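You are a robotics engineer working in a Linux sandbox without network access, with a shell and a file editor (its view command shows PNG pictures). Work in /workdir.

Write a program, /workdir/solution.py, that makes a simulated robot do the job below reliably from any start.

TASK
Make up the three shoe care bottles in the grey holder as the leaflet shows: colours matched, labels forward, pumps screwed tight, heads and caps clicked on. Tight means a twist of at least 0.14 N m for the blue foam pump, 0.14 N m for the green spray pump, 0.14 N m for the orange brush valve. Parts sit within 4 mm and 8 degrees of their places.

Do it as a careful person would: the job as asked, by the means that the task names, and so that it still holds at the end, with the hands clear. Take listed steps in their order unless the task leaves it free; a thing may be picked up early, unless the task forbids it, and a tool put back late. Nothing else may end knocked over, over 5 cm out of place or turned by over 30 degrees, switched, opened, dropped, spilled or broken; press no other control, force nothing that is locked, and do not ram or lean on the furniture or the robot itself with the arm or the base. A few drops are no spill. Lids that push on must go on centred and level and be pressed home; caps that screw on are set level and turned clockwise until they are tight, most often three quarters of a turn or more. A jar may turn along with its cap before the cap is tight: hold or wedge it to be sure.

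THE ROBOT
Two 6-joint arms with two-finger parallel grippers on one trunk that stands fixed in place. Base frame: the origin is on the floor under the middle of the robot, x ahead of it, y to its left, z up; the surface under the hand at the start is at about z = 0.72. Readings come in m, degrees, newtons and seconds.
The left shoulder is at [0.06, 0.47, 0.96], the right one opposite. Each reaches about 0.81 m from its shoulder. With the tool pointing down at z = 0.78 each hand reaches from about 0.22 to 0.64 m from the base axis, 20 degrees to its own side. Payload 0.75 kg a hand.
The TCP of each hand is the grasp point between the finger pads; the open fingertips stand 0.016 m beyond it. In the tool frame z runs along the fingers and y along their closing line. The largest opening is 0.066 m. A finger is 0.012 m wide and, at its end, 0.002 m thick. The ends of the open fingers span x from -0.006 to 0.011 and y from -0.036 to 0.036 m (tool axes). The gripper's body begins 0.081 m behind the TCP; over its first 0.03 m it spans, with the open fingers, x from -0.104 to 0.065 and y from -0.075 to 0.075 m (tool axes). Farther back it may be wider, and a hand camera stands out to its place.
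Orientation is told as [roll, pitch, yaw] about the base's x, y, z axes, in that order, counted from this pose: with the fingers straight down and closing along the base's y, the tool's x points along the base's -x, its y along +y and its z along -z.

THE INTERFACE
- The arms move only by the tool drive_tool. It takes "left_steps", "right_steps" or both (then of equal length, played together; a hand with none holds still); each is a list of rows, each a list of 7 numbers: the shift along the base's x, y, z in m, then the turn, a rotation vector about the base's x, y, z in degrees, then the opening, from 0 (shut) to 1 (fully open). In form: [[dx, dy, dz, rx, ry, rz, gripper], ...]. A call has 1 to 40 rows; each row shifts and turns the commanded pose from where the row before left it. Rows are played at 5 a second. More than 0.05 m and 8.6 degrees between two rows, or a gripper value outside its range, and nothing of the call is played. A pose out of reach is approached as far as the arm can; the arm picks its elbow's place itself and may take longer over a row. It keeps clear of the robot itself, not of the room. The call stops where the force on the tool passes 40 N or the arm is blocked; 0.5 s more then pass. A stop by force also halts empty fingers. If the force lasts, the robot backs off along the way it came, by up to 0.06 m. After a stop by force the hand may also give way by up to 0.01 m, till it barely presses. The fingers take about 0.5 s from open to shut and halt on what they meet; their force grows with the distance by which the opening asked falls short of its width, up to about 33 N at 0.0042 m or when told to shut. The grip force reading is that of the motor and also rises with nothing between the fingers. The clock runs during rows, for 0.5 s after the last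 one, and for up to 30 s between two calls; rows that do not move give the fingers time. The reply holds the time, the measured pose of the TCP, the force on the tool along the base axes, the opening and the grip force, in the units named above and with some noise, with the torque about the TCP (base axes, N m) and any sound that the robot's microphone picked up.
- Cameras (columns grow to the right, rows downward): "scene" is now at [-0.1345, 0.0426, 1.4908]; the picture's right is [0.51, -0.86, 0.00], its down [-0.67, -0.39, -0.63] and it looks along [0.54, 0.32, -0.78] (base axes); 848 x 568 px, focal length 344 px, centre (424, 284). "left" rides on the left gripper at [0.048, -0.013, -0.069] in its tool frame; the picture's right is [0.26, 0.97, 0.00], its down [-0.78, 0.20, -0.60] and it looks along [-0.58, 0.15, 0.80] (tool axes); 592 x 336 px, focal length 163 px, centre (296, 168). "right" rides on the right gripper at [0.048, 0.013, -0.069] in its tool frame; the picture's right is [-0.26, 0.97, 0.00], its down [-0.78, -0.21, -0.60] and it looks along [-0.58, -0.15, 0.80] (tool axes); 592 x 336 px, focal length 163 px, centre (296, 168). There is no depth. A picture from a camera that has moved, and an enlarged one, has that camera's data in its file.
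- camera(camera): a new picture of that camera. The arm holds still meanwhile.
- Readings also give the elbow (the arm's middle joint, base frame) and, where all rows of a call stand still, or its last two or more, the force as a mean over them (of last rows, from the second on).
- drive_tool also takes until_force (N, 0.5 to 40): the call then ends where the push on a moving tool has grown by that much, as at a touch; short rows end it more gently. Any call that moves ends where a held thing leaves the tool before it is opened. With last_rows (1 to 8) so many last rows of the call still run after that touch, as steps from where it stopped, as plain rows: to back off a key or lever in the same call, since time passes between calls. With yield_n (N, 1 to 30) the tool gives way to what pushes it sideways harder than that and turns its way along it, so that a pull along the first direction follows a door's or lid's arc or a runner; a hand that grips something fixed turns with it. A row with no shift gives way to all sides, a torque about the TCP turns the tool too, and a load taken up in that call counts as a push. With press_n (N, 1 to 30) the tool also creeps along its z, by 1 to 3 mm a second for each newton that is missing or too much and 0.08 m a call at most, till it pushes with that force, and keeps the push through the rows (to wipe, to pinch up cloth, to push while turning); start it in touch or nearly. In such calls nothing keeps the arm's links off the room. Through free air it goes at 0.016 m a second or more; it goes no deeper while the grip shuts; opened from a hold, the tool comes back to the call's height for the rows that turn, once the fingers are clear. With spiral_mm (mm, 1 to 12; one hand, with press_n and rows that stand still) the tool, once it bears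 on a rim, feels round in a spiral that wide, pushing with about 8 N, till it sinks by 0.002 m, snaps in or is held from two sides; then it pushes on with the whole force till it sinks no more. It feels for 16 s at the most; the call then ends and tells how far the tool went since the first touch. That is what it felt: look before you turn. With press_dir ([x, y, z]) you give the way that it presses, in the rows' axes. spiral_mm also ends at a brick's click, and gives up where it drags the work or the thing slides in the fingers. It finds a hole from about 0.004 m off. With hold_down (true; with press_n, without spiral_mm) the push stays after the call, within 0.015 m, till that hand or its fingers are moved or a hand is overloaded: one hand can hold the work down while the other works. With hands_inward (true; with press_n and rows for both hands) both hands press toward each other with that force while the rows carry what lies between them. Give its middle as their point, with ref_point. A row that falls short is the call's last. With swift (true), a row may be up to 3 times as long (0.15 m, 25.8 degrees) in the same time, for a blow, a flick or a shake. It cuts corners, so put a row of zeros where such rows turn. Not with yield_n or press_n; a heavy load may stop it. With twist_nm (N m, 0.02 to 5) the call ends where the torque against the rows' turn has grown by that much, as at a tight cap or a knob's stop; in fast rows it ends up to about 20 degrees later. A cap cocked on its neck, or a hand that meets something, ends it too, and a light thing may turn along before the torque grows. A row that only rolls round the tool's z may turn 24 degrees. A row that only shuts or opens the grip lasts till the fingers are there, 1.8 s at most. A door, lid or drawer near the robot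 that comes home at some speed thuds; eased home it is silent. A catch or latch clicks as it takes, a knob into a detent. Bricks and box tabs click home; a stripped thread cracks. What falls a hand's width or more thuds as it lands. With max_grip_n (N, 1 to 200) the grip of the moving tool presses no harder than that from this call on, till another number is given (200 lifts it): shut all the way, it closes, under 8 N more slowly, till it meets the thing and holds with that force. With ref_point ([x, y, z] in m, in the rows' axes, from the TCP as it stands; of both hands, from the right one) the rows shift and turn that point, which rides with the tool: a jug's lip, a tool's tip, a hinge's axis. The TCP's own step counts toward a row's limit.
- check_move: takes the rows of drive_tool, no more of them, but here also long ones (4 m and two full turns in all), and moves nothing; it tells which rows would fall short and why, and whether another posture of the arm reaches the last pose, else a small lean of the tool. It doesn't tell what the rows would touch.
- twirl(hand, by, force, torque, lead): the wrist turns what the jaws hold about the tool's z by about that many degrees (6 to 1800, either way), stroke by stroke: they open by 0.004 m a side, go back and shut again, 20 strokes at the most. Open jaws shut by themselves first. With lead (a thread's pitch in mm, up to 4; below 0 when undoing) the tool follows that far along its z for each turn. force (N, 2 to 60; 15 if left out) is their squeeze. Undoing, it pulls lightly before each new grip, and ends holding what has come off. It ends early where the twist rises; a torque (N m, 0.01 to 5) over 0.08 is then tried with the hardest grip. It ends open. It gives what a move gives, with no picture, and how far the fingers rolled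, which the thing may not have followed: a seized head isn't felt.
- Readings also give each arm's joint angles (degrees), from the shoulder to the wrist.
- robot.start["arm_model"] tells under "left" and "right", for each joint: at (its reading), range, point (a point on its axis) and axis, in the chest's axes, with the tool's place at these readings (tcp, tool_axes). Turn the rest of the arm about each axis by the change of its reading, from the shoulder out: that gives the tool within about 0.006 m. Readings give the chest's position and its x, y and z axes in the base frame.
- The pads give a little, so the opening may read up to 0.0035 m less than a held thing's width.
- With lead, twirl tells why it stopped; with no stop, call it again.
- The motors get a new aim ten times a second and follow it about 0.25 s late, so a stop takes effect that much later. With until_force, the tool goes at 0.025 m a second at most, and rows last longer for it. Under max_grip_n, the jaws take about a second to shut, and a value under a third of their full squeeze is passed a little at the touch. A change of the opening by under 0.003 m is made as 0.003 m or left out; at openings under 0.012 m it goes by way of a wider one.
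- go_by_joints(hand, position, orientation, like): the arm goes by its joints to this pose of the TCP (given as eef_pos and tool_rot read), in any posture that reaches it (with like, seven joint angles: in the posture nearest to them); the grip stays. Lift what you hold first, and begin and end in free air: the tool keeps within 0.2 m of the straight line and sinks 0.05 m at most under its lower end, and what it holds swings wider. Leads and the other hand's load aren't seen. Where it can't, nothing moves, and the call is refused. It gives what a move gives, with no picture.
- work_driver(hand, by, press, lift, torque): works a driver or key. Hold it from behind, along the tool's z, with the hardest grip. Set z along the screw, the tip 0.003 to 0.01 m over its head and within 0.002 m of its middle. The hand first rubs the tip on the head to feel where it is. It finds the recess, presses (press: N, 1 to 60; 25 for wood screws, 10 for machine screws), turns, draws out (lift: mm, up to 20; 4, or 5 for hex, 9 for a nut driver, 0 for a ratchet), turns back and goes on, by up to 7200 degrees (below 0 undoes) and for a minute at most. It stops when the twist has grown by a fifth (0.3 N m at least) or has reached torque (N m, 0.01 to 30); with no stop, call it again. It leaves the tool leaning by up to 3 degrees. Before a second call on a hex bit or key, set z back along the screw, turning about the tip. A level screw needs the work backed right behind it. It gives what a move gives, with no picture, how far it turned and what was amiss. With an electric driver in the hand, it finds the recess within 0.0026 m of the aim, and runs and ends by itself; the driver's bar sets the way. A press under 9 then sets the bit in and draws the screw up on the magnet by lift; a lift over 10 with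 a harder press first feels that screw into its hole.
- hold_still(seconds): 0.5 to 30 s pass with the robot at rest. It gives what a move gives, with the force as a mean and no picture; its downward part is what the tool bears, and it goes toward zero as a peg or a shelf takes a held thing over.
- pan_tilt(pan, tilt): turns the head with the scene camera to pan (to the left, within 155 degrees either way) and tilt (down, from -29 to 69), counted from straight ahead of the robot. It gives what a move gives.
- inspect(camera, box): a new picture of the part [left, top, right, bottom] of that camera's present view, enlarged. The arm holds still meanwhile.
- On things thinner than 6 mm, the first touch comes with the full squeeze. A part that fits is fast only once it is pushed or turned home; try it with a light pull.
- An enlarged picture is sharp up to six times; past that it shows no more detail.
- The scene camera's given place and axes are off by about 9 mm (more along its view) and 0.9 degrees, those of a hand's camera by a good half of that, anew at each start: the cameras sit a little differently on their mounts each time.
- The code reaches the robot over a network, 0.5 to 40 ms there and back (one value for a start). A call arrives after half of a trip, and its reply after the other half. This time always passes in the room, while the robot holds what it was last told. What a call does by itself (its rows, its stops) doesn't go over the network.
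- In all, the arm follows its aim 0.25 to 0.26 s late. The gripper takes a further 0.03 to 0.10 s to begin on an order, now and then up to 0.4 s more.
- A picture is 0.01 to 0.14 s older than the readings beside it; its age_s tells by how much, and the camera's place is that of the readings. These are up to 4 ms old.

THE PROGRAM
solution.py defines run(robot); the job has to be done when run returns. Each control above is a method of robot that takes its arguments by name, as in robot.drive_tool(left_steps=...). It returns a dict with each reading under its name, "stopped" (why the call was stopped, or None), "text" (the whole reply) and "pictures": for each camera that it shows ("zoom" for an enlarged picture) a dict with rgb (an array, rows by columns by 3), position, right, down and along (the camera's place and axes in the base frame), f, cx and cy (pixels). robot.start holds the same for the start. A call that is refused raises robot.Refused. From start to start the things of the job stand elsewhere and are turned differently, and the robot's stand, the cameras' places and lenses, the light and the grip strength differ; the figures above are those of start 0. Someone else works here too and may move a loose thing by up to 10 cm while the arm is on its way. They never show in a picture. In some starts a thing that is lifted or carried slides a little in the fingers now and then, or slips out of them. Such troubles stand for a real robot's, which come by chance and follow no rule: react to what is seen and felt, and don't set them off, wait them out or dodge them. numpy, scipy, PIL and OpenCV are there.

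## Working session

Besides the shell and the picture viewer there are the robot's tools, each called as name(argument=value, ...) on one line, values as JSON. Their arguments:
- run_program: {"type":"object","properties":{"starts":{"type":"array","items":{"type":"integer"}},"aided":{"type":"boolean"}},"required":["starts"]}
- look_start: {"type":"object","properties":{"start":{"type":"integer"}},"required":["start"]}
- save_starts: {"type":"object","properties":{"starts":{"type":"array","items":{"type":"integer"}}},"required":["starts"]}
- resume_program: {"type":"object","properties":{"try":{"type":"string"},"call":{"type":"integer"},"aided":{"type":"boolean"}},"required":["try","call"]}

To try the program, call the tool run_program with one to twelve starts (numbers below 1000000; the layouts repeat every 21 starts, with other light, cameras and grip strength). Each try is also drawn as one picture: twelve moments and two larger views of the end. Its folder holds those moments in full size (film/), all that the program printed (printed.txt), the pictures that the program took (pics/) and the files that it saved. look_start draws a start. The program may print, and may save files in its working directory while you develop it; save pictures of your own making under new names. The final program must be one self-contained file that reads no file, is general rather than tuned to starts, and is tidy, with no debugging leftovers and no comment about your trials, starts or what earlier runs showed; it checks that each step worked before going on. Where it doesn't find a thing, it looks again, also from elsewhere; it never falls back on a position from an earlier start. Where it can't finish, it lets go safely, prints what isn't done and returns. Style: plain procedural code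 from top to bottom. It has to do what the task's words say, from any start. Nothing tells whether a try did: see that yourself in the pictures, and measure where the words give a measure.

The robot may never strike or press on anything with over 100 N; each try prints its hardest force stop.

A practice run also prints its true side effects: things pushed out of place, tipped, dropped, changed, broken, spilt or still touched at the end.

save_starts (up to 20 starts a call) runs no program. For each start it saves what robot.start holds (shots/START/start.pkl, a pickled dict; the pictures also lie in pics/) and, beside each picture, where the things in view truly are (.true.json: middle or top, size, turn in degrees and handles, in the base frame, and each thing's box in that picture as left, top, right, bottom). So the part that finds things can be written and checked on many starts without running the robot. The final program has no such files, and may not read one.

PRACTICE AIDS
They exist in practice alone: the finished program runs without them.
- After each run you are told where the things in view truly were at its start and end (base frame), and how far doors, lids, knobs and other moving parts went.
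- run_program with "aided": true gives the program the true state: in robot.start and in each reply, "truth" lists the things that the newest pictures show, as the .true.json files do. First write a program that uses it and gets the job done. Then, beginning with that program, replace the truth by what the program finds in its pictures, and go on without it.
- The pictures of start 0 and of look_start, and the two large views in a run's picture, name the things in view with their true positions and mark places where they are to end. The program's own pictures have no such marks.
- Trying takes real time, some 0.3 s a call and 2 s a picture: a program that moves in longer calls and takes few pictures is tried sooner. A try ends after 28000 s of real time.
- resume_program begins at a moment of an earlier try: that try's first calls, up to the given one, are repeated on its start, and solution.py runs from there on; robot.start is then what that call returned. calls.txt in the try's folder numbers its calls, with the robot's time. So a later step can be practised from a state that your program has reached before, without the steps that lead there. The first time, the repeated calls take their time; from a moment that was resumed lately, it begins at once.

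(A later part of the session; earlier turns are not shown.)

```bash
cd /workdir && cat src/a_base.py src/b_shapes.py src/c_vision.py
```

```text
"""Makes up the three shoe care bottles in the grey holder, in the leaflet's order."""
import itertools
from types import SimpleNamespace as Record

import cv2
import numpy as np
from scipy.spatial import ConvexHull
from scipy.spatial.transform import Rotation

MM = 0.001
DEG = np.pi / 180
UP = np.array([0.0, 0.0, 1.0])
TABLE_Z = 0.72
COLOURS = ("blue", "green", "orange")


# ---------------------------------------------------------------- poses

def unit(v):
    return v / np.maximum(np.linalg.norm(v, axis=-1, keepdims=True), 1e-12)


def turn(vector):
    """Rotation matrix of a rotation vector."""
    return cv2.Rodrigues(np.asarray(vector, float))[0]


def turn_vector(matrix):
    return Rotation.from_matrix(matrix).as_rotvec()


def about(axis, angles):
    """Rotation matrices about the x (0), y (1) or z (2) axis."""
    angles = np.asarray(angles, float)
    i, j = (axis + 1) % 3, (axis + 2) % 3
    matrix = np.zeros(angles.shape + (3, 3))
    matrix[..., axis, axis] = 1
    matrix[..., i, i] = matrix[..., j, j] = np.cos(angles)
    matrix[..., j, i] = np.sin(angles)
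    matrix[..., i, j] = -np.sin(angles)
    return matrix


def frame(position=(0, 0, 0), axes=np.eye(3)):
    """A pose, or a stack of poses, as 4 x 4 matrices."""
    position, axes = np.asarray(position, float), np.asarray(axes, float)
    pose = np.zeros(np.broadcast_shapes(position.shape[:-1], axes.shape[:-2]) + (4, 4))
    pose[..., :3, :3], pose[..., :3, 3], pose[..., 3, 3] = axes, position, 1
    return pose


def inverse(pose):
    axes = np.swapaxes(pose[..., :3, :3], -1, -2)
    return frame(-(axes @ pose[..., :3, 3:])[..., 0], axes)


def carry(pose, points):
    """Points given in a pose's own axes, in the axes in which the pose is given."""
    points = np.asarray(points, float)
    if points.ndim == 1:
        return pose[..., :3, :3] @ points + pose[..., :3, 3]
    return points @ np.swapaxes(pose[..., :3, :3], -1, -2) + pose[..., None, :3, 3]


def motion(twist, pivot):
    """The motion that turns about the pivot by twist[3:] and shifts it by twist[:3]."""
    axes = turn(twist[3:])
    return frame(pivot + twist[:3] - axes @ pivot, axes)


def twist_between(start, end):
    return np.r_[end[:3, 3] - start[:3, 3], turn_vector(end[:3, :3] @ start[:3, :3].T)]


def shifted(pose, shift):
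    return frame(pose[..., :3, 3] + shift, pose[..., :3, :3])


def angle_between(a, b):
    return np.arccos(np.clip(np.sum(unit(a) * unit(b), axis=-1), -1, 1))


def swing(a, b):
    """The least rotation that takes direction a to direction b."""
    return turn(unit(np.cross(a, b) + [1e-9, 0, 0]) * angle_between(a, b))


def heading(direction):
    return np.arctan2(direction[..., 1], direction[..., 0])


def wrap(angle):
    return (angle + np.pi) % (2 * np.pi) - np.pi


# ---------------------------------------------------------------- shapes
# A shape is a few convex solids and flat marks. Its tone tells how each shows in a picture.
# Sizes are in mm; z runs up a part's axis, and labels face -x.

D = dict(  #DBG
    bw=20.9, bround=4.7, bb=1.5, bt=1.4, nb=1.0, bh=87.0, btop=101.7, nr=11.7, nin=9.5, lw=17.0, l0=12.0, l1=76.0,  #DBG
    cr=17.4, ch=18.5, sr=14.4, sh=26.5, stem=41.5, stemr=3.0, bodyr=6.5, body=13.0, cone=20.0, tube=62.5,  #DBG
    hr=10.5, hh=18.0, brush=12.5, capr=17.2, caph=40.0, capb=1.5, hb=1.2,  #DBG
    HL=114.8, HW=35.8, HB=36.0, HH=39.0, pitch=75.0, pk=21.65, pz=37.5, LW=31.3, L0=10.0, L1=30.8,  #DBG
    RL=100.0, RW=22.0, RH=74.8, hole=7.3, hpitch=68.0, holez=74.0,  #DBG
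    fx0=-1.75, fx1=8.2, fz=16.5, ft=1.5, fs0=0.36, fs1=0.19, fst=0.46, fin=0.0, fsi=0.1,  #DBG
)  #DBG


def ring(z, radius, count=40):
    angles = np.arange(count) * 2 * np.pi / count
    return np.c_[radius * np.cos(angles), radius * np.sin(angles), np.full(count, z)]


def solid(points, tone=None, coarse=None):
    points = np.asarray(points, float) * MM
    hull = ConvexHull(points if coarse is None else np.asarray(coarse, float) * MM)
    middle = (points.max(0) + points.min(0)) / 2
    return Record(points=points, tone=tone, planes=np.unique(hull.equations.round(6), axis=0),
                  middle=middle, radius=np.linalg.norm(points - middle, axis=1).max())


def drum(z0, z1, radius, tone=None, bevel=0.4, radius0=None):
    """A cylinder or cone round the z axis, with its upper rim bevelled."""
    radius0 = radius0 or radius
    rings = [ring(z0, radius0), ring(z1 - bevel, radius), ring(z1, radius - bevel)]
    return solid(np.vstack(rings), tone, np.vstack([ring(z0, radius0, 16), ring(z1, radius, 16)]))


def block(low, high, tone=None):
    corners = np.array(list(itertools.product(*zip(low, high))), float)
    edges = [corners + (corners[::-1] - corners) * (np.arange(3) == axis) * part
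             for axis in range(3) for part in (0, 0.2, 0.4)]
    return solid(np.vstack(edges), tone, corners)


def rounded_square(z, half, rounding, count=24):
    points = ring(z, rounding, count) @ about(2, np.pi / count)
    return points + np.sign(points) * (half - rounding, half - rounding, 0)


def mark(points, normal, tone):
    return Record(points=np.asarray(points, float) * MM, normal=np.array(normal, float), tone=tone)


def panel(x, y0, y1, z0, z1, tone):
    return mark([(x, y0, z0), (x, y1, z0), (x, y1, z1), (x, y0, z1)], (-1, 0, 0), tone)


def shape_of(kind, colour=None):
    marks = []
    if kind == "bottle":
        rings = [rounded_square(z, half, D['bround']) for z, half in ((0, D['bw']-D['bb']), (D['bb'], D['bw']), (D['bh']-D['bt'], D['bw']), (D['bh'], D['bw']-D['bt']))]
        coarse = [rounded_square(z, 21, 4, 8) for z in (0, D['bh'])]
        solids = [solid(np.vstack(rings), colour, np.vstack(coarse)), drum(D['bh'], D['btop'], D['nr'], colour, D['nb'])]
        marks = [mark(ring(D['btop'], D['nin']), UP, "dark")]
    elif kind == "pump":
        solids = [drum(0, D['ch'], D['cr'], colour, 0.8), drum(D['ch'], D['sh'], D['sr'], colour, 0.8), drum(D['sh'], D['stem'], D['stemr'], "white"),
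                  drum(-D['body'], 0, D['bodyr'], "white"), drum(-D['cone'], -D['body'], D['bodyr'], "white", 0.1, 3.0), drum(-D['tube'], -D['cone'], 2.2, "white")]
    elif kind == "head" and colour == "orange":
        solids = [drum(0, D['brush'], D['hr'], colour, D['hb']), drum(D['brush'], 22, 9)]
    elif kind == "head":
        solids = [drum(0, D['hh'], D['hr'], colour, D['hb'])]
    elif kind == "cap":
        solids = [drum(0, D['caph'], D['capr'], colour, D['capb'])]
    elif kind == "holder":
        solids = [block((-D['HW'], -D['HL'], 0), (D['HB'], D['HL'], D['HH']), "dark"), block((-12, -135, 0), (12, 135, 7))]
        for name, y in zip(COLOURS, (D['pitch'], 0, -D['pitch'])):
            marks.append(panel(-D['HW'], y - D['LW'], y + D['LW'], D['L0'], D['L1'], name))
            marks.append(mark([(a * D['pk'], y + b * D['pk'], D['pz']) for a, b in ((1, 1), (1, -1), (-1, -1), (-1, 1))], UP, "dark"))
    else:
        solids = [block((-D['RL'], -D['RW'], 0), (D['RL'], D['RW'], D['RH'])), block((-D['RL'], -30, 0), (D['RL'], 30, 3))]
        marks = [mark(ring(D['holez'], D['hole']) + (x, 0, 0), UP, "dark") for x in (-D['hpitch'], 0, D['hpitch'])]
        marks.append(mark([(a * D['RL'], b * D['RW'], D['RH']) for a, b in ((1, 1), (1, -1), (-1, -1), (-1, 1))], UP, "light"))
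    return solids, marks


def thing(kind, colour=None, pose=None, solids=None):
    solids, marks = shape_of(kind, colour) if solids is None else (solids, [])
    return Record(kind=kind, colour=colour, name=f"{colour} {kind}" if colour else kind,
                  solids=solids, marks=marks, pose=pose, seat=None)


def finger_shape(width, margin=0.0):
    """Both fingers in the tool's axes: the tapered ends, which can be fitted, and the rest."""
    solids = []
    for side in (-1, 1):
        def section(z, low, high, thick):
            return [(x, side * (width / MM / 2 + y), z)
                    for x in (low - margin, high + margin) for y in (D['fin'] + (16 - z) * D['fsi'] - margin, thick + margin)]
        end = section(D['fz'] + margin, D['fx0'], D['fx1'], D['ft'])
        waist = section(D['fz'] - 36, D['fx0'] - 36 * D['fs0'], D['fx1'] + 36 * D['fs1'], D['ft'] + 36 * D['fst'])
        knuckle = section(-44, -25, 31, 21) + section(-61, -27, 33, 21)
        solids += [solid(end + waist, None if margin else "dark"), solid(waist + knuckle)]
    return solids



def hand_shape(width, margin=0.0):
    """The fingers, their rail, the cameras, the motor and the wrist, in the tool's axes."""
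    boxes = [((-27, -77, -106), (27, 77, -74)), ((-20, -width / MM / 2 - 30, -74), (24, width / MM / 2 + 30, -61)),
             ((27, -26, -104), (66, 26, -72)), ((-111, -22, -153), (-58, 22, -110)),
             ((-60, -30, -145), (20, 30, -100)), ((-37, -37, -235), (37, 37, -145))]
    return finger_shape(width, margin) + [block(low, high) for low, high in boxes]

# ---------------------------------------------------------------- pictures and fitting

TONES = COLOURS + ("dark", "light", "white")
LEAST_STEP = np.array([0.07, 0.07, 0.07, 0.10, 0.08, 0.08])


def tone_maps(rgb):
    """For each tone, how strongly each pixel shows it, with the colour cast taken out."""
    image = cv2.GaussianBlur(rgb.astype(np.float32) / 255, (0, 0), 0.7)
    sample = image[::4, ::4].reshape(-1, 3)
    top, low = sample.max(1), sample.min(1)
    greys = sample[(top > 0.25) & (top < 0.97) & (top - low < 0.25 * top)]
    if len(greys) > 200:
        cast = np.median(greys / greys.mean(1, keepdims=True), axis=0) / (1.025, 1.01, 0.965)
        image = image / cast.astype(np.float32)
    red, green, blue = cv2.split(image)
    top = cv2.GaussianBlur(np.maximum(np.maximum(red, green), blue), (0, 0), 5) + 0.06
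    least = np.minimum(np.minimum(red, green), blue)
    light = (red + green + blue) / 3 / top
    maps = [np.minimum(blue - green, 0.67 * (blue - red)) / top,
            np.minimum(green - red, green - blue) / top,
            np.minimum(red - green, 2 * (green - blue) + 0.3 * (red - green)) / top]
    return [np.maximum(m, 0) for m in maps] + [-light, light, least / top]


def lens_of(picture):
    """A picture's camera, with its pose as read: x to the right, y down, z along the view."""
    u, _, vt = np.linalg.svd(np.c_[picture["right"], picture["down"], picture["along"]])
    return Record(pose=frame(picture["position"], u @ vt), f=picture["f"], screens=[],
                  centre=np.array([picture["cx"], picture["cy"]]) - 0.5, size=np.array(np.shape(picture["rgb"])[1::-1]))


def make_view(picture):
    view = lens_of(picture)
    view.maps = tone_maps(np.asarray(picture["rgb"]))
    view.rgb = np.asarray(picture["rgb"])  #DBG
    return view


def project(view, points):
    local = carry(inverse(view.pose), points)
    depth = local[..., 2]
    return view.centre + view.f * local[..., :2] / np.maximum(depth, 1e-3)[..., None], depth


def rays(view, pixels):
    """Directions through the pixels, one unit long along the view."""
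    flat = (np.asarray(pixels, float) - view.centre) / view.f
    return np.concatenate([flat, np.ones(flat.shape[:-1] + (1,))], -1) @ view.pose[:3, :3].T


def on_level(view, pixels, z):
    ray = rays(view, pixels)
    return view.pose[:3, 3] + ray * ((z - view.pose[2, 3]) / np.minimum(ray[..., 2], -1e-6))[..., None]


def in_picture(view, pixels, border=2):
    return np.all((pixels >= border) & (pixels < view.size - border), axis=-1)


def read_map(image, pixels):
    flat = pixels.reshape(-1, 2).astype(np.float32)
    padded = np.zeros((-(-len(flat) // 1024) * 1024 or 1024, 2), np.float32)
    padded[:len(flat)] = flat
    values = cv2.remap(image, padded.reshape(-1, 1024, 2), None, cv2.INTER_LINEAR, borderMode=cv2.BORDER_REPLICATE)
    return values.ravel()[:len(flat)].reshape(pixels.shape[:-1])


def ray_depths(origin, directions, body, piece):
    """Where each ray enters a solid; infinity if it misses."""
    into = inverse(body.pose)
    start, local = carry(into, origin), directions @ into[:3, :3].T
    depths = np.full(len(local), np.inf)
    offset = piece.middle - start
    near = np.flatnonzero(np.sum(np.cross(unit(local), offset) ** 2, axis=1) < piece.radius ** 2)
    if len(near):
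        rate = local[near] @ piece.planes[:, :3].T
        cross = -(piece.planes[:, :3] @ start + piece.planes[:, 3]) / np.where(rate == 0, 1e-12, rate)
        enter = np.where(rate < 0, cross, -np.inf).max(1)
        leave = np.where(rate >= 0, cross, np.inf).min(1)
        hit = (enter < leave) & (leave > 0)
        depths[near[hit]] = enter[hit]
    return depths


def outline(view, points, count):
    """Samples round the outline of a convex set of points: places, pixels, outward normals."""
    pixels, depth = project(view, points)
    keep = depth > 0.012
    points, pixels, depth = points[keep], pixels[keep], depth[keep]
    if len(points) < 3 or np.any(pixels.max(0) < 0) or np.any(pixels.min(0) > view.size):
        return None
    a = cv2.convexHull(pixels.astype(np.float32), returnPoints=False).ravel()
    b = np.roll(a, -1)
    sides = pixels[b] - pixels[a]
    lengths = np.linalg.norm(sides, axis=1) + 1e-9
    ends = np.cumsum(lengths)
    step = np.clip(ends[-1] / count, 2.0, 12.0)
    along = np.arange(step / 2, ends[-1], step)
    k = np.searchsorted(ends, along)
    part = 1 - (ends[k] - along) / lengths[k]
    a, b = a[k], b[k]
    share = part * depth[a] / (part * depth[a] + (1 - part) * depth[b])
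    places = points[a] + share[:, None] * (points[b] - points[a])
    normals = sides[k][:, ::-1] * (1, -1) / lengths[k, None]
    spots = pixels[a] + part[:, None] * sides[k]
    keep = in_picture(view, spots, 4)
    return (places[keep], spots[keep], normals[keep]) if keep.any() else None


def visible_edges(view, bodies, others):
    """The bodies' edges that should show in the view, given everything that can hide them."""
    eye = view.pose[:3, 3]
    found, pieces = [], []
    for index, body in enumerate(bodies):
        facing = [m for m in body.marks
                  if unit(carry(inverse(body.pose), eye) - m.points.mean(0)) @ m.normal > 0.2]
        for piece in [s for s in body.solids if s.tone] + facing:
            samples = outline(view, carry(body.pose, piece.points), 70)
            if samples is not None:
                tags = (index, TONES.index(piece.tone), len(pieces), hasattr(piece, "normal"))
                found.append(np.c_[samples[0], samples[1], samples[2], np.tile(tags, (len(samples[0]), 1))])
                pieces.append(piece)
    table = np.vstack(found) if found else np.zeros((0, 11))
    owner, tone, source, flat = table[:, 7:].T.astype(int)
    pixels, normals = table[:, 3:5], table[:, 5:7]
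    depth = np.tile(project(view, table[:, :3])[1], 2)
    probes = rays(view, np.vstack([pixels + 2.5 * normals, pixels - 1.5 * normals]))
    hidden = np.zeros(len(probes), bool)
    behind, behind_tone = np.full(len(probes), np.inf), np.full(len(probes), -1)
    numbers = {id(piece): k for k, piece in enumerate(pieces)}
    for body in bodies + [b for b in others + view.screens if all(b is not c for c in bodies)]:
        own_mark = np.tile((flat == 1) & np.array([b is body for b in bodies])[owner], 2)
        for piece in body.solids:
            hits = ray_depths(eye, probes, body, piece)
            hits[(np.tile(source, 2) == numbers.get(id(piece), -1)) | own_mark] = np.inf
            hidden |= hits < depth - 0.3 * MM
            nearer = hits < behind
            behind[nearer], behind_tone[nearer] = hits[nearer], TONES.index(piece.tone) if piece.tone else -1
    count = len(table)
    keep = ~hidden[:count] & ~hidden[count:] & (behind_tone[:count] != tone)
    visible_edges.pieces = [pieces[k] for k in source[keep]]  #DBG
    return Record(places=table[keep, :3], normals=normals[keep], owner=owner[keep], tone=tone[keep])


def edge_steps(view, tone, inner, outer):
    """How well the pairs of pixels look like the two sides of an edge of each tone, from 0 up."""
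    steps = np.zeros(inner.shape[:-1], np.float32)
    for k in np.unique(tone):
        inside, outside = read_map(view.maps[k], inner[tone == k]), read_map(view.maps[k], outer[tone == k])
        step = (inside - outside) / LEAST_STEP[k]
        steps[tone == k] = step * (outside < 0.8 * inside) if k < len(COLOURS) else step
    return np.maximum(steps, 0)


def match_edges(view, pixels, normals, tone, reach):
    """For each expected edge, how far along its normal the picture shows it (nan: not at all)."""
    reach = np.maximum(reach, 2.5)[:, None]
    offsets = np.linspace(-1, 1, 33) * reach
    gap = np.maximum(1.25, reach / 10)
    line = pixels[:, None] + offsets[..., None] * normals[:, None]
    across, along = (gap * normals)[:, None], (normals[:, ::-1] * (1, -1))[:, None]
    steps = sum(edge_steps(view, tone, line - across + s * along, line + across + s * along) for s in (-0.7, 0.7)) / 2
    before, here, after = steps[:, :-2], steps[:, 1:-1], steps[:, 2:]
    peaks = (here >= before) & (here > after) & (here > 0.5) & in_picture(view, line[:, 1:-1])
    merit = peaks * np.minimum(here, 3) ** 0.7 * np.exp(-(offsets[:, 1:-1] / reach) ** 2)
    rows, best = np.arange(len(pixels)), merit.argmax(1)
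    a, b, c = before[rows, best], here[rows, best], after[rows, best]
    found = offsets[rows, best + 1] + (a - c) / np.minimum(a - 2 * b + c, -1e-6) * reach[:, 0] / 32
    return np.where(merit[rows, best] > 0, found, np.nan)


def likely(shift_mm, turn_deg, axes=np.eye(3)):
    """The covariance of a motion, from how far along and about each axis it is likely to go."""
    both = np.kron(np.eye(2), axes)
    sigma = np.r_[np.broadcast_to(shift_mm, 3) * MM, np.broadcast_to(turn_deg, 3) * DEG] + 1e-6
    return both * sigma ** 2 @ both.T


def mover(members, pivot, spread):
    """Views or bodies that may move as one."""
    return Record(members=members, pivot=np.array(pivot, float), twist=np.zeros(6), spread=spread)


def edge_residuals(view, bodies, others, reach_mm):
    edges = visible_edges(view, bodies, others)
    edges.pixels, edges.depth = project(view, edges.places)
    edges.scale = view.f * MM / np.maximum(edges.depth, 0.05)
    edges.miss = match_edges(view, edges.pixels, edges.normals, edges.tone, reach_mm * edges.scale)
    return edges


def fit(views, bodies, others, movers, reaches):
    """Moves the movers till the bodies' edges lie on those in the views.

    Each mover is left with its twist and the covariance that remains. Returns, per body, how many
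    edge samples should show and how many do.
    """
    members = {id(m): m for mv in movers for m in mv.members}
    starts = {key: m.pose for key, m in members.items()}
    prior = np.zeros((6 * len(movers),) * 2)
    for k, mv in enumerate(movers):
        prior[6 * k:6 * k + 6, 6 * k:6 * k + 6] = np.linalg.inv(mv.spread)
    twist, normal = np.ravel([mv.twist for mv in movers]), prior

    def apply_twists():
        for key, member in members.items():
            member.pose = starts[key]
        for k, mv in enumerate(movers):
            mv.twist = twist[6 * k:6 * k + 6]
            for member in mv.members:
                member.pose = motion(mv.twist, mv.pivot) @ member.pose

    apply_twists()
    for reach in reaches:
        rows, misses, noise, gate = [], [], [], []
        for view in views:
            edges = edge_residuals(view, bodies, others, reach)
            seen = ~np.isnan(edges.miss)
            flat = np.sum(edges.normals * (edges.pixels - view.centre), axis=1) / view.f
            pull = np.c_[edges.normals, -flat] @ view.pose[:3, :3].T * (view.f / edges.depth)[:, None]
            jacobian = np.zeros((len(pull), len(prior)))
            for k, mv in enumerate(movers):
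                moves = np.array([any(b is m for m in mv.members) for b in bodies], float)[edges.owner]
                moves -= any(view is m for m in mv.members)
                lever = edges.places - mv.pivot - mv.twist[:3]
                jacobian[:, 6 * k:6 * k + 6] = np.c_[pull, np.cross(lever, pull)] * moves[:, None]
            rows.append(jacobian[seen])
            misses.append(edges.miss[seen])
            noise.append((np.hypot(1.0, 0.5 * edges.scale) * np.where(edges.tone < 3, 1, 1.6))[seen])
            gate.append(np.maximum(0.7, 0.3 * reach * edges.scale)[seen])
        rows, misses, noise, gate = map(np.concatenate, (rows, misses, noise, gate))
        step = np.zeros(len(prior))
        for widen in (3, 2, 1.4, 1, 1):
            weight = 1 / (1 + ((misses - rows @ step) / (gate * widen)) ** 2) ** 2 / np.maximum(noise, gate) ** 2
            normal = prior + rows.T * weight @ rows
            step = np.linalg.solve(normal, rows.T * weight @ misses - prior @ twist)
        twist += step
        apply_twists()
    expected, agreed = np.zeros(len(bodies)), np.zeros(len(bodies))
    for view in views:
        edges = edge_residuals(view, bodies, others, 1.5)
        good = np.abs(np.nan_to_num(edges.miss, nan=99)) < np.maximum(1.2, 0.6 * edges.scale)
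        expected += np.bincount(edges.owner, minlength=len(bodies))
        agreed += np.bincount(edges.owner[good], minlength=len(bodies))
    for k, mv in enumerate(movers):
        mv.remains = np.linalg.inv(normal)[6 * k:6 * k + 6, 6 * k:6 * k + 6]
    return Record(expected=expected, agreed=agreed, share=agreed / np.maximum(expected, 1))


def best_motion(view, bodies, others, motions, blur):
    """Scores each of the motions by how well the moved bodies' edges lie on the picture's."""
    edges = visible_edges(view, bodies, others)
    if not len(edges.places):
        return np.zeros(len(motions))
    pick = slice(None, None, len(edges.places) // 400 + 1)
    pixels = project(view, carry(motions, edges.places[pick]))[0].swapaxes(0, 1)
    across = blur * edges.normals[pick, None]
    steps = edge_steps(view, edges.tone[pick], pixels - across, pixels + across)
    return np.mean(np.minimum(steps, np.where(edges.tone[pick] < 3, 3, 2)[:, None]) * in_picture(view, pixels), axis=0)



def search(view, bodies, others, spread, pivot, reach):
    """The motion, within a spread, that best lays the bodies on the picture. The reach is in pixels."""
    draws, twist = np.random.default_rng(0).normal(size=(2500, 6)) @ np.linalg.cholesky(spread).T, np.zeros(6)
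    for scale, blur in ((1.3, reach), (0.45, reach * 0.7), (0.15, reach * 0.5)):
        twists = twist + scale * draws
        axes = Rotation.from_rotvec(twists[:, 3:]).as_matrix()
        motions = frame(pivot + twists[:, :3] - axes @ pivot, axes)
        twist = twists[best_motion(view, bodies, others, motions, blur).argmax()]
    return twist


def clear_sight(view, points, bodies):
    """Which of the points the camera sees, with none of the bodies in the way."""
    pixels, depth = project(view, points)
    seen = in_picture(view, pixels, 4) & (depth > 0.03)
    eye = view.pose[:3, 3]
    for body in bodies + view.screens:
        for piece in body.solids:
            seen[seen] = ray_depths(eye, points[seen] - eye, body, piece) > 0.995
    return seen
```

```bash
cd /workdir && cat src/d_arms.py
```

```text
# ---------------------------------------------------------------- the arms
# Joint angles are waist, shoulder, elbow, forearm roll, wrist pitch and wrist roll. "Read" poses
# are those that the motors report; "true" ones have the calibration applied.

UPPER_ARM, FOREARM, HAND_LENGTH, ELBOW_BEND = np.hypot(0.3, 0.06), 0.3, 0.2, np.arctan2(0.06, 0.3)
WRIST_TO_TOOL = np.array([[0, 0, 1.0], [0, 1, 0], [-1, 0, 0]])
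JOINT_LOW = np.array([-110, -90, 26, -160, 14, -165]) * DEG
JOINT_HIGH = np.array([110, 66, 165, 160, 120, 165]) * DEG
STIFFNESS = np.array([43, 265, 227, 10, 37, 10.0])
SAG = np.array([0, 0.15, 0.2, 0.3, 0, 0]) * DEG
FRICTION = np.array([0.2, 0.15, 0.2, 0.13, 0.08, 0.25]) * DEG
LOAD_FRICTION = np.array([0, 0.09, 0.085, 0, 0, 0]) * DEG
FULL_OPENING = 0.066

# The calibration: joint zeros, joint flex per N m, the arm's base, the camera's mount, a local rest.
ZEROS, FLEX, BASE, MOUNT, LOCAL = (slice(k, k + 6) for k in range(0, 30, 6))
CALIBRATION_SIGMA = np.r_[np.full(6, 2.0 * DEG), np.array([0, 0.15, 0.6, 0.6, 0.8, 0]) * DEG,
                          np.array([14, 14, 3]) * MM, np.array([0.15, 0.15, 1.2]) * DEG,
                          np.full(3, 6 * MM), np.full(3, 0.45 * DEG), np.full(3, 1.0 * MM), np.full(3, 0.25 * DEG)]


def read_tool(reply, name):
    roll, pitch, yaw = np.array(reply[name + "_tool_rot"]) * DEG
    return frame(reply[name + "_eef_pos"], about(2, yaw) @ about(1, pitch) @ about(0, roll) @ np.diag([-1.0, 1, -1]))


def make_arm(start, name, side):
    lens = lens_of(start["pictures"][name])
    arm = Record(name=name, side=side, shoulder=np.array([0.06, 0.47 * side, 0.96]), lens=lens,
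                 mount=inverse(read_tool(start, name)) @ lens.pose, looked_from=np.zeros(6),
                 state=np.zeros(30), spread=np.diag(CALIBRATION_SIGMA ** 2 + 1e-14),
                 friction=FRICTION.copy(), ways=np.zeros(6), opening=FULL_OPENING, load=None, in_hand=None)
    arm.aim = dead_band(arm, joints_for(arm, read_tool(start, name)))[0]
    return arm


def links(arm, q):
    """The tool's read pose, with each joint's place and axis, at joint angles q."""
    waist = about(2, q[..., 0])
    elbow = arm.shoulder + (waist @ about(1, q[..., 1] + ELBOW_BEND))[..., 2] * UPPER_ARM
    forearm = waist @ about(1, q[..., 1] + q[..., 2] - np.pi / 2)
    wrist = elbow + forearm[..., 0] * FOREARM
    rolled = forearm @ about(0, q[..., 3])
    hand = rolled @ about(1, q[..., 4])
    shoulder = arm.shoulder + 0 * elbow
    return Record(tool=frame(wrist + hand[..., 0] * HAND_LENGTH, hand @ about(0, q[..., 5]) @ WRIST_TO_TOOL),
                  places=np.stack([shoulder, shoulder, elbow, wrist, wrist, wrist], -2),
                  axes=np.stack([waist[..., 2], waist[..., 1], waist[..., 1], forearm[..., 0], rolled[..., 1], hand[..., 0]], -2))


def joints_for(arm, tool):
    """The joint angles that give a read pose; the elbow is straight where that is out of reach."""
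    wrist = tool[..., :3, 3] - tool[..., :3, 2] * HAND_LENGTH - arm.shoulder
    cosine = (np.sum(wrist ** 2, -1) - UPPER_ARM ** 2 - FOREARM ** 2) / (2 * UPPER_ARM * FOREARM)
    bend = np.arccos(np.clip(cosine, -1, 1))
    lean = (np.arctan2(np.hypot(wrist[..., 0], wrist[..., 1]), wrist[..., 2])
            - np.arctan2(FOREARM * np.sin(bend), UPPER_ARM + FOREARM * np.cos(bend)))
    forearm = about(2, heading(wrist)) @ about(1, lean + bend - np.pi / 2)
    rest = np.swapaxes(forearm, -1, -2) @ tool[..., :3, :3] @ WRIST_TO_TOOL.T
    return np.stack([heading(wrist), lean - ELBOW_BEND, bend + ELBOW_BEND,
                     np.arctan2(rest[..., 1, 0], -rest[..., 2, 0]), np.arccos(np.clip(rest[..., 0, 0], -1, 1)),
                     np.arctan2(rest[..., 0, 1], rest[..., 0, 2])], -1)


def joint_room(q):
    return np.minimum(q - JOINT_LOW, JOINT_HIGH - q).min(-1)


def joint_loads(chain, point, force):
    """The torques on the joints from a force at a point of the hand."""
    return np.sum(np.cross(point[..., None, :] - chain.places, np.asarray(force)[..., None, :]) * chain.axes, -1)


def weight_loads(arm, q):
    chain = links(arm, q)
    shoulder, elbow, wrist = (chain.places[..., k, :] for k in (0, 2, 3))
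    loads = joint_loads(chain, carry(chain.tool, (-0.012, 0, -0.115)), -7.4 * UP)
    loads += joint_loads(chain, (elbow + wrist) / 2, -7.4 * UP) * (np.arange(6) < 3)
    loads += joint_loads(chain, (shoulder + elbow) / 2, -7.8 * UP) * (np.arange(6) < 2)
    if arm.load is not None and arm.load.kind == "bottle":
        loads += joint_loads(chain, chain.tool[..., :3, 3], -1.2 * UP)
    return loads


def true_tool(arm, q, state=None):
    state = arm.state if state is None else state
    tool = links(arm, q + state[ZEROS] + state[FLEX] * weight_loads(arm, q)).tool
    tool = motion(state[BASE], np.array([0.45, 0, TABLE_Z])) @ tool
    return frame(tool[..., :3, 3] + state[LOCAL][:3], turn(state[LOCAL][3:]) @ tool[..., :3, :3])


def true_mount(arm, state=None):
    return motion((arm.state if state is None else state)[MOUNT], arm.mount[:3, 3]) @ arm.mount


def joints_to_reach(arm, tool):
    """The joint readings at which the tool truly has these poses."""
    tool = frame(tool[..., :3, 3] - arm.state[LOCAL][:3], turn(-arm.state[LOCAL][3:]) @ tool[..., :3, :3])
    q = joints_for(arm, inverse(motion(arm.state[BASE], np.array([0.45, 0, TABLE_Z]))) @ tool) - arm.state[ZEROS]
    return q - arm.state[FLEX] * weight_loads(arm, q - arm.state[FLEX] * weight_loads(arm, q))


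def tool_pose(position, towards=0.0, lean=0.0, roll=0.0):
    """The tool pointing down, leant out towards a heading and rolled about its own axis."""
    return frame(position, about(2, towards) @ about(1, -np.asarray(lean)) @ np.diag([-1.0, 1, -1]) @ about(2, roll))


def take_readings(cell, reply):
    for arm in cell.arms:
        arm.q = joints_for(arm, read_tool(reply, arm.name))
        arm.width = reply[arm.name + "_width"]
        arm.force, arm.torque = np.array(reply[arm.name + "_ft_force"]), np.array(reply[arm.name + "_wrist_torque"])
        place_hand(arm)
    cell.reply = reply


def place_hand(arm):
    arm.tool = true_tool(arm, arm.q)
    if arm.load is not None:
        arm.load.pose = arm.tool @ arm.in_hand


def dead_band(arm, q):
    """The aim that would hold the joints at q without friction, and how far friction lets it stray."""
    loads = weight_loads(arm, q)
    return q - SAG * loads, np.maximum(arm.friction + LOAD_FRICTION * np.abs(loads), 0.03 * DEG)


def play(cell, arm, aims, openings=None, **options):
    """Sends joint aims to the arm as rows. Returns why it was stopped, if it was."""
    poses = links(arm, np.vstack([arm.aim, aims])).tool
    openings = np.broadcast_to(arm.opening if openings is None else openings, len(aims))
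    rows = []
    for start, end, opening in zip(poses, poses[1:], openings):
        twist = twist_between(start, end)
        count = int(max(np.linalg.norm(twist[:3]) / 0.048, np.linalg.norm(twist[3:]) / (8.4 * DEG))) + 1
        rows += [[*map(float, np.r_[twist[:3], twist[3:] / DEG] / count), float(np.clip(opening / FULL_OPENING, 0, 1))]] * count
    arm.aim, arm.opening = aims[-1], openings[-1]
    for first in range(0, len(rows), 40):
        take_readings(cell, cell.robot.drive_tool(**{arm.name + "_steps": rows[first:first + 40]}, **options))
        trace(cell, arm, "play", len(rows), options)  #DBG
        if cell.reply["stopped"]:
            arm.aim = dead_band(arm, arm.q)[0]
            return cell.reply["stopped"]
    return None


def follow(cell, arm, path, **options):
    """Takes the joints along a path through free air, leading each by its friction.

    The aim then goes to the middle of the friction's band, where the joints do not creep.
    """
    start, path = arm.q, np.atleast_2d(path)
    ways = np.clip(np.diff(np.vstack([start, path]), axis=0) / (0.03 * DEG), -1, 1)
    middle, band = dead_band(arm, path)
    aims = middle + band * ways
    stopped = play(cell, arm, np.vstack([aims, aims[-1], aims[-1], middle[-1]]), **options)
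    if not stopped:
        moved = (np.abs(ways[-1]) == 1) & (np.abs(arm.q - start) > 0.15 * DEG)
        overshoot = np.where(moved, arm.q - path[-1], 0)
        arm.aim = arm.aim + overshoot
        arm.friction -= 0.1 * np.clip(overshoot * ways[-1], -0.3 * DEG, 0.3 * DEG) * (ways[-1] * arm.ways < 0)
        arm.ways = np.where(moved, ways[-1], arm.ways)
    return stopped


def eased(count):
    """Fractions of a way that start and end slowly."""
    rate = np.minimum(np.minimum(np.arange(1, count + 1), 0.8 * np.arange(count, 0, -1) - 0.4), 3)
    return np.cumsum(rate) / rate.sum()


def line(start, end, step=0.01):
    """Poses along the straight way between two poses, about a step apart."""
    twist = twist_between(start, end)
    count = int(max(np.linalg.norm(twist[:3]) / step, np.linalg.norm(twist[3:]) / (5 * DEG))) + 2
    return np.array([motion(twist * part, start[:3, 3]) @ start for part in eased(count)])


def settle(cell, arm, goal, point=(0, 0, 0), within=0.35 * MM):
    """Corrects the tool till a point that rides with it is plumb over where the goal puts it.

    The last millimetres are left to the wrist, which moves in finer steps than the arm.
    """
    for _ in range(6):
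        miss = carry(goal, point) - carry(arm.tool, point)
        wrist = carry(arm.tool, (0, 0, -HAND_LENGTH))
        lever = carry(arm.tool, point) - wrist
        swept = miss - UP * np.clip(miss @ lever / min(lever[2], -0.02), -1.5 * MM, 1.5 * MM)
        if (abs(miss[2]) > 2 * MM or abs(swept @ unit(lever) - miss[2] * unit(lever)[2]) > 2.5 * MM
                or np.linalg.norm(twist_between(arm.tool, goal)[3:]) > 1.3 * DEG or np.linalg.norm(miss) > 3.5 * MM):
            follow(cell, arm, joints_to_reach(arm, goal))
        elif np.linalg.norm(miss[:2]) > within:
            path = joints_to_reach(arm, motion(np.r_[0, 0, 0, np.cross(lever, swept) / (lever @ lever)], wrist) @ arm.tool)
            follow(cell, arm, np.r_[arm.q[:3], path[3:]])
        else:
            break


def move_straight(cell, arm, goal, step=0.01, **options):
    return follow(cell, arm, joints_to_reach(arm, line(arm.tool, goal, step)), **options)


def set_opening(cell, arm, opening, **options):
    play(cell, arm, np.tile(arm.aim, (4, 1)), opening, **options)
```

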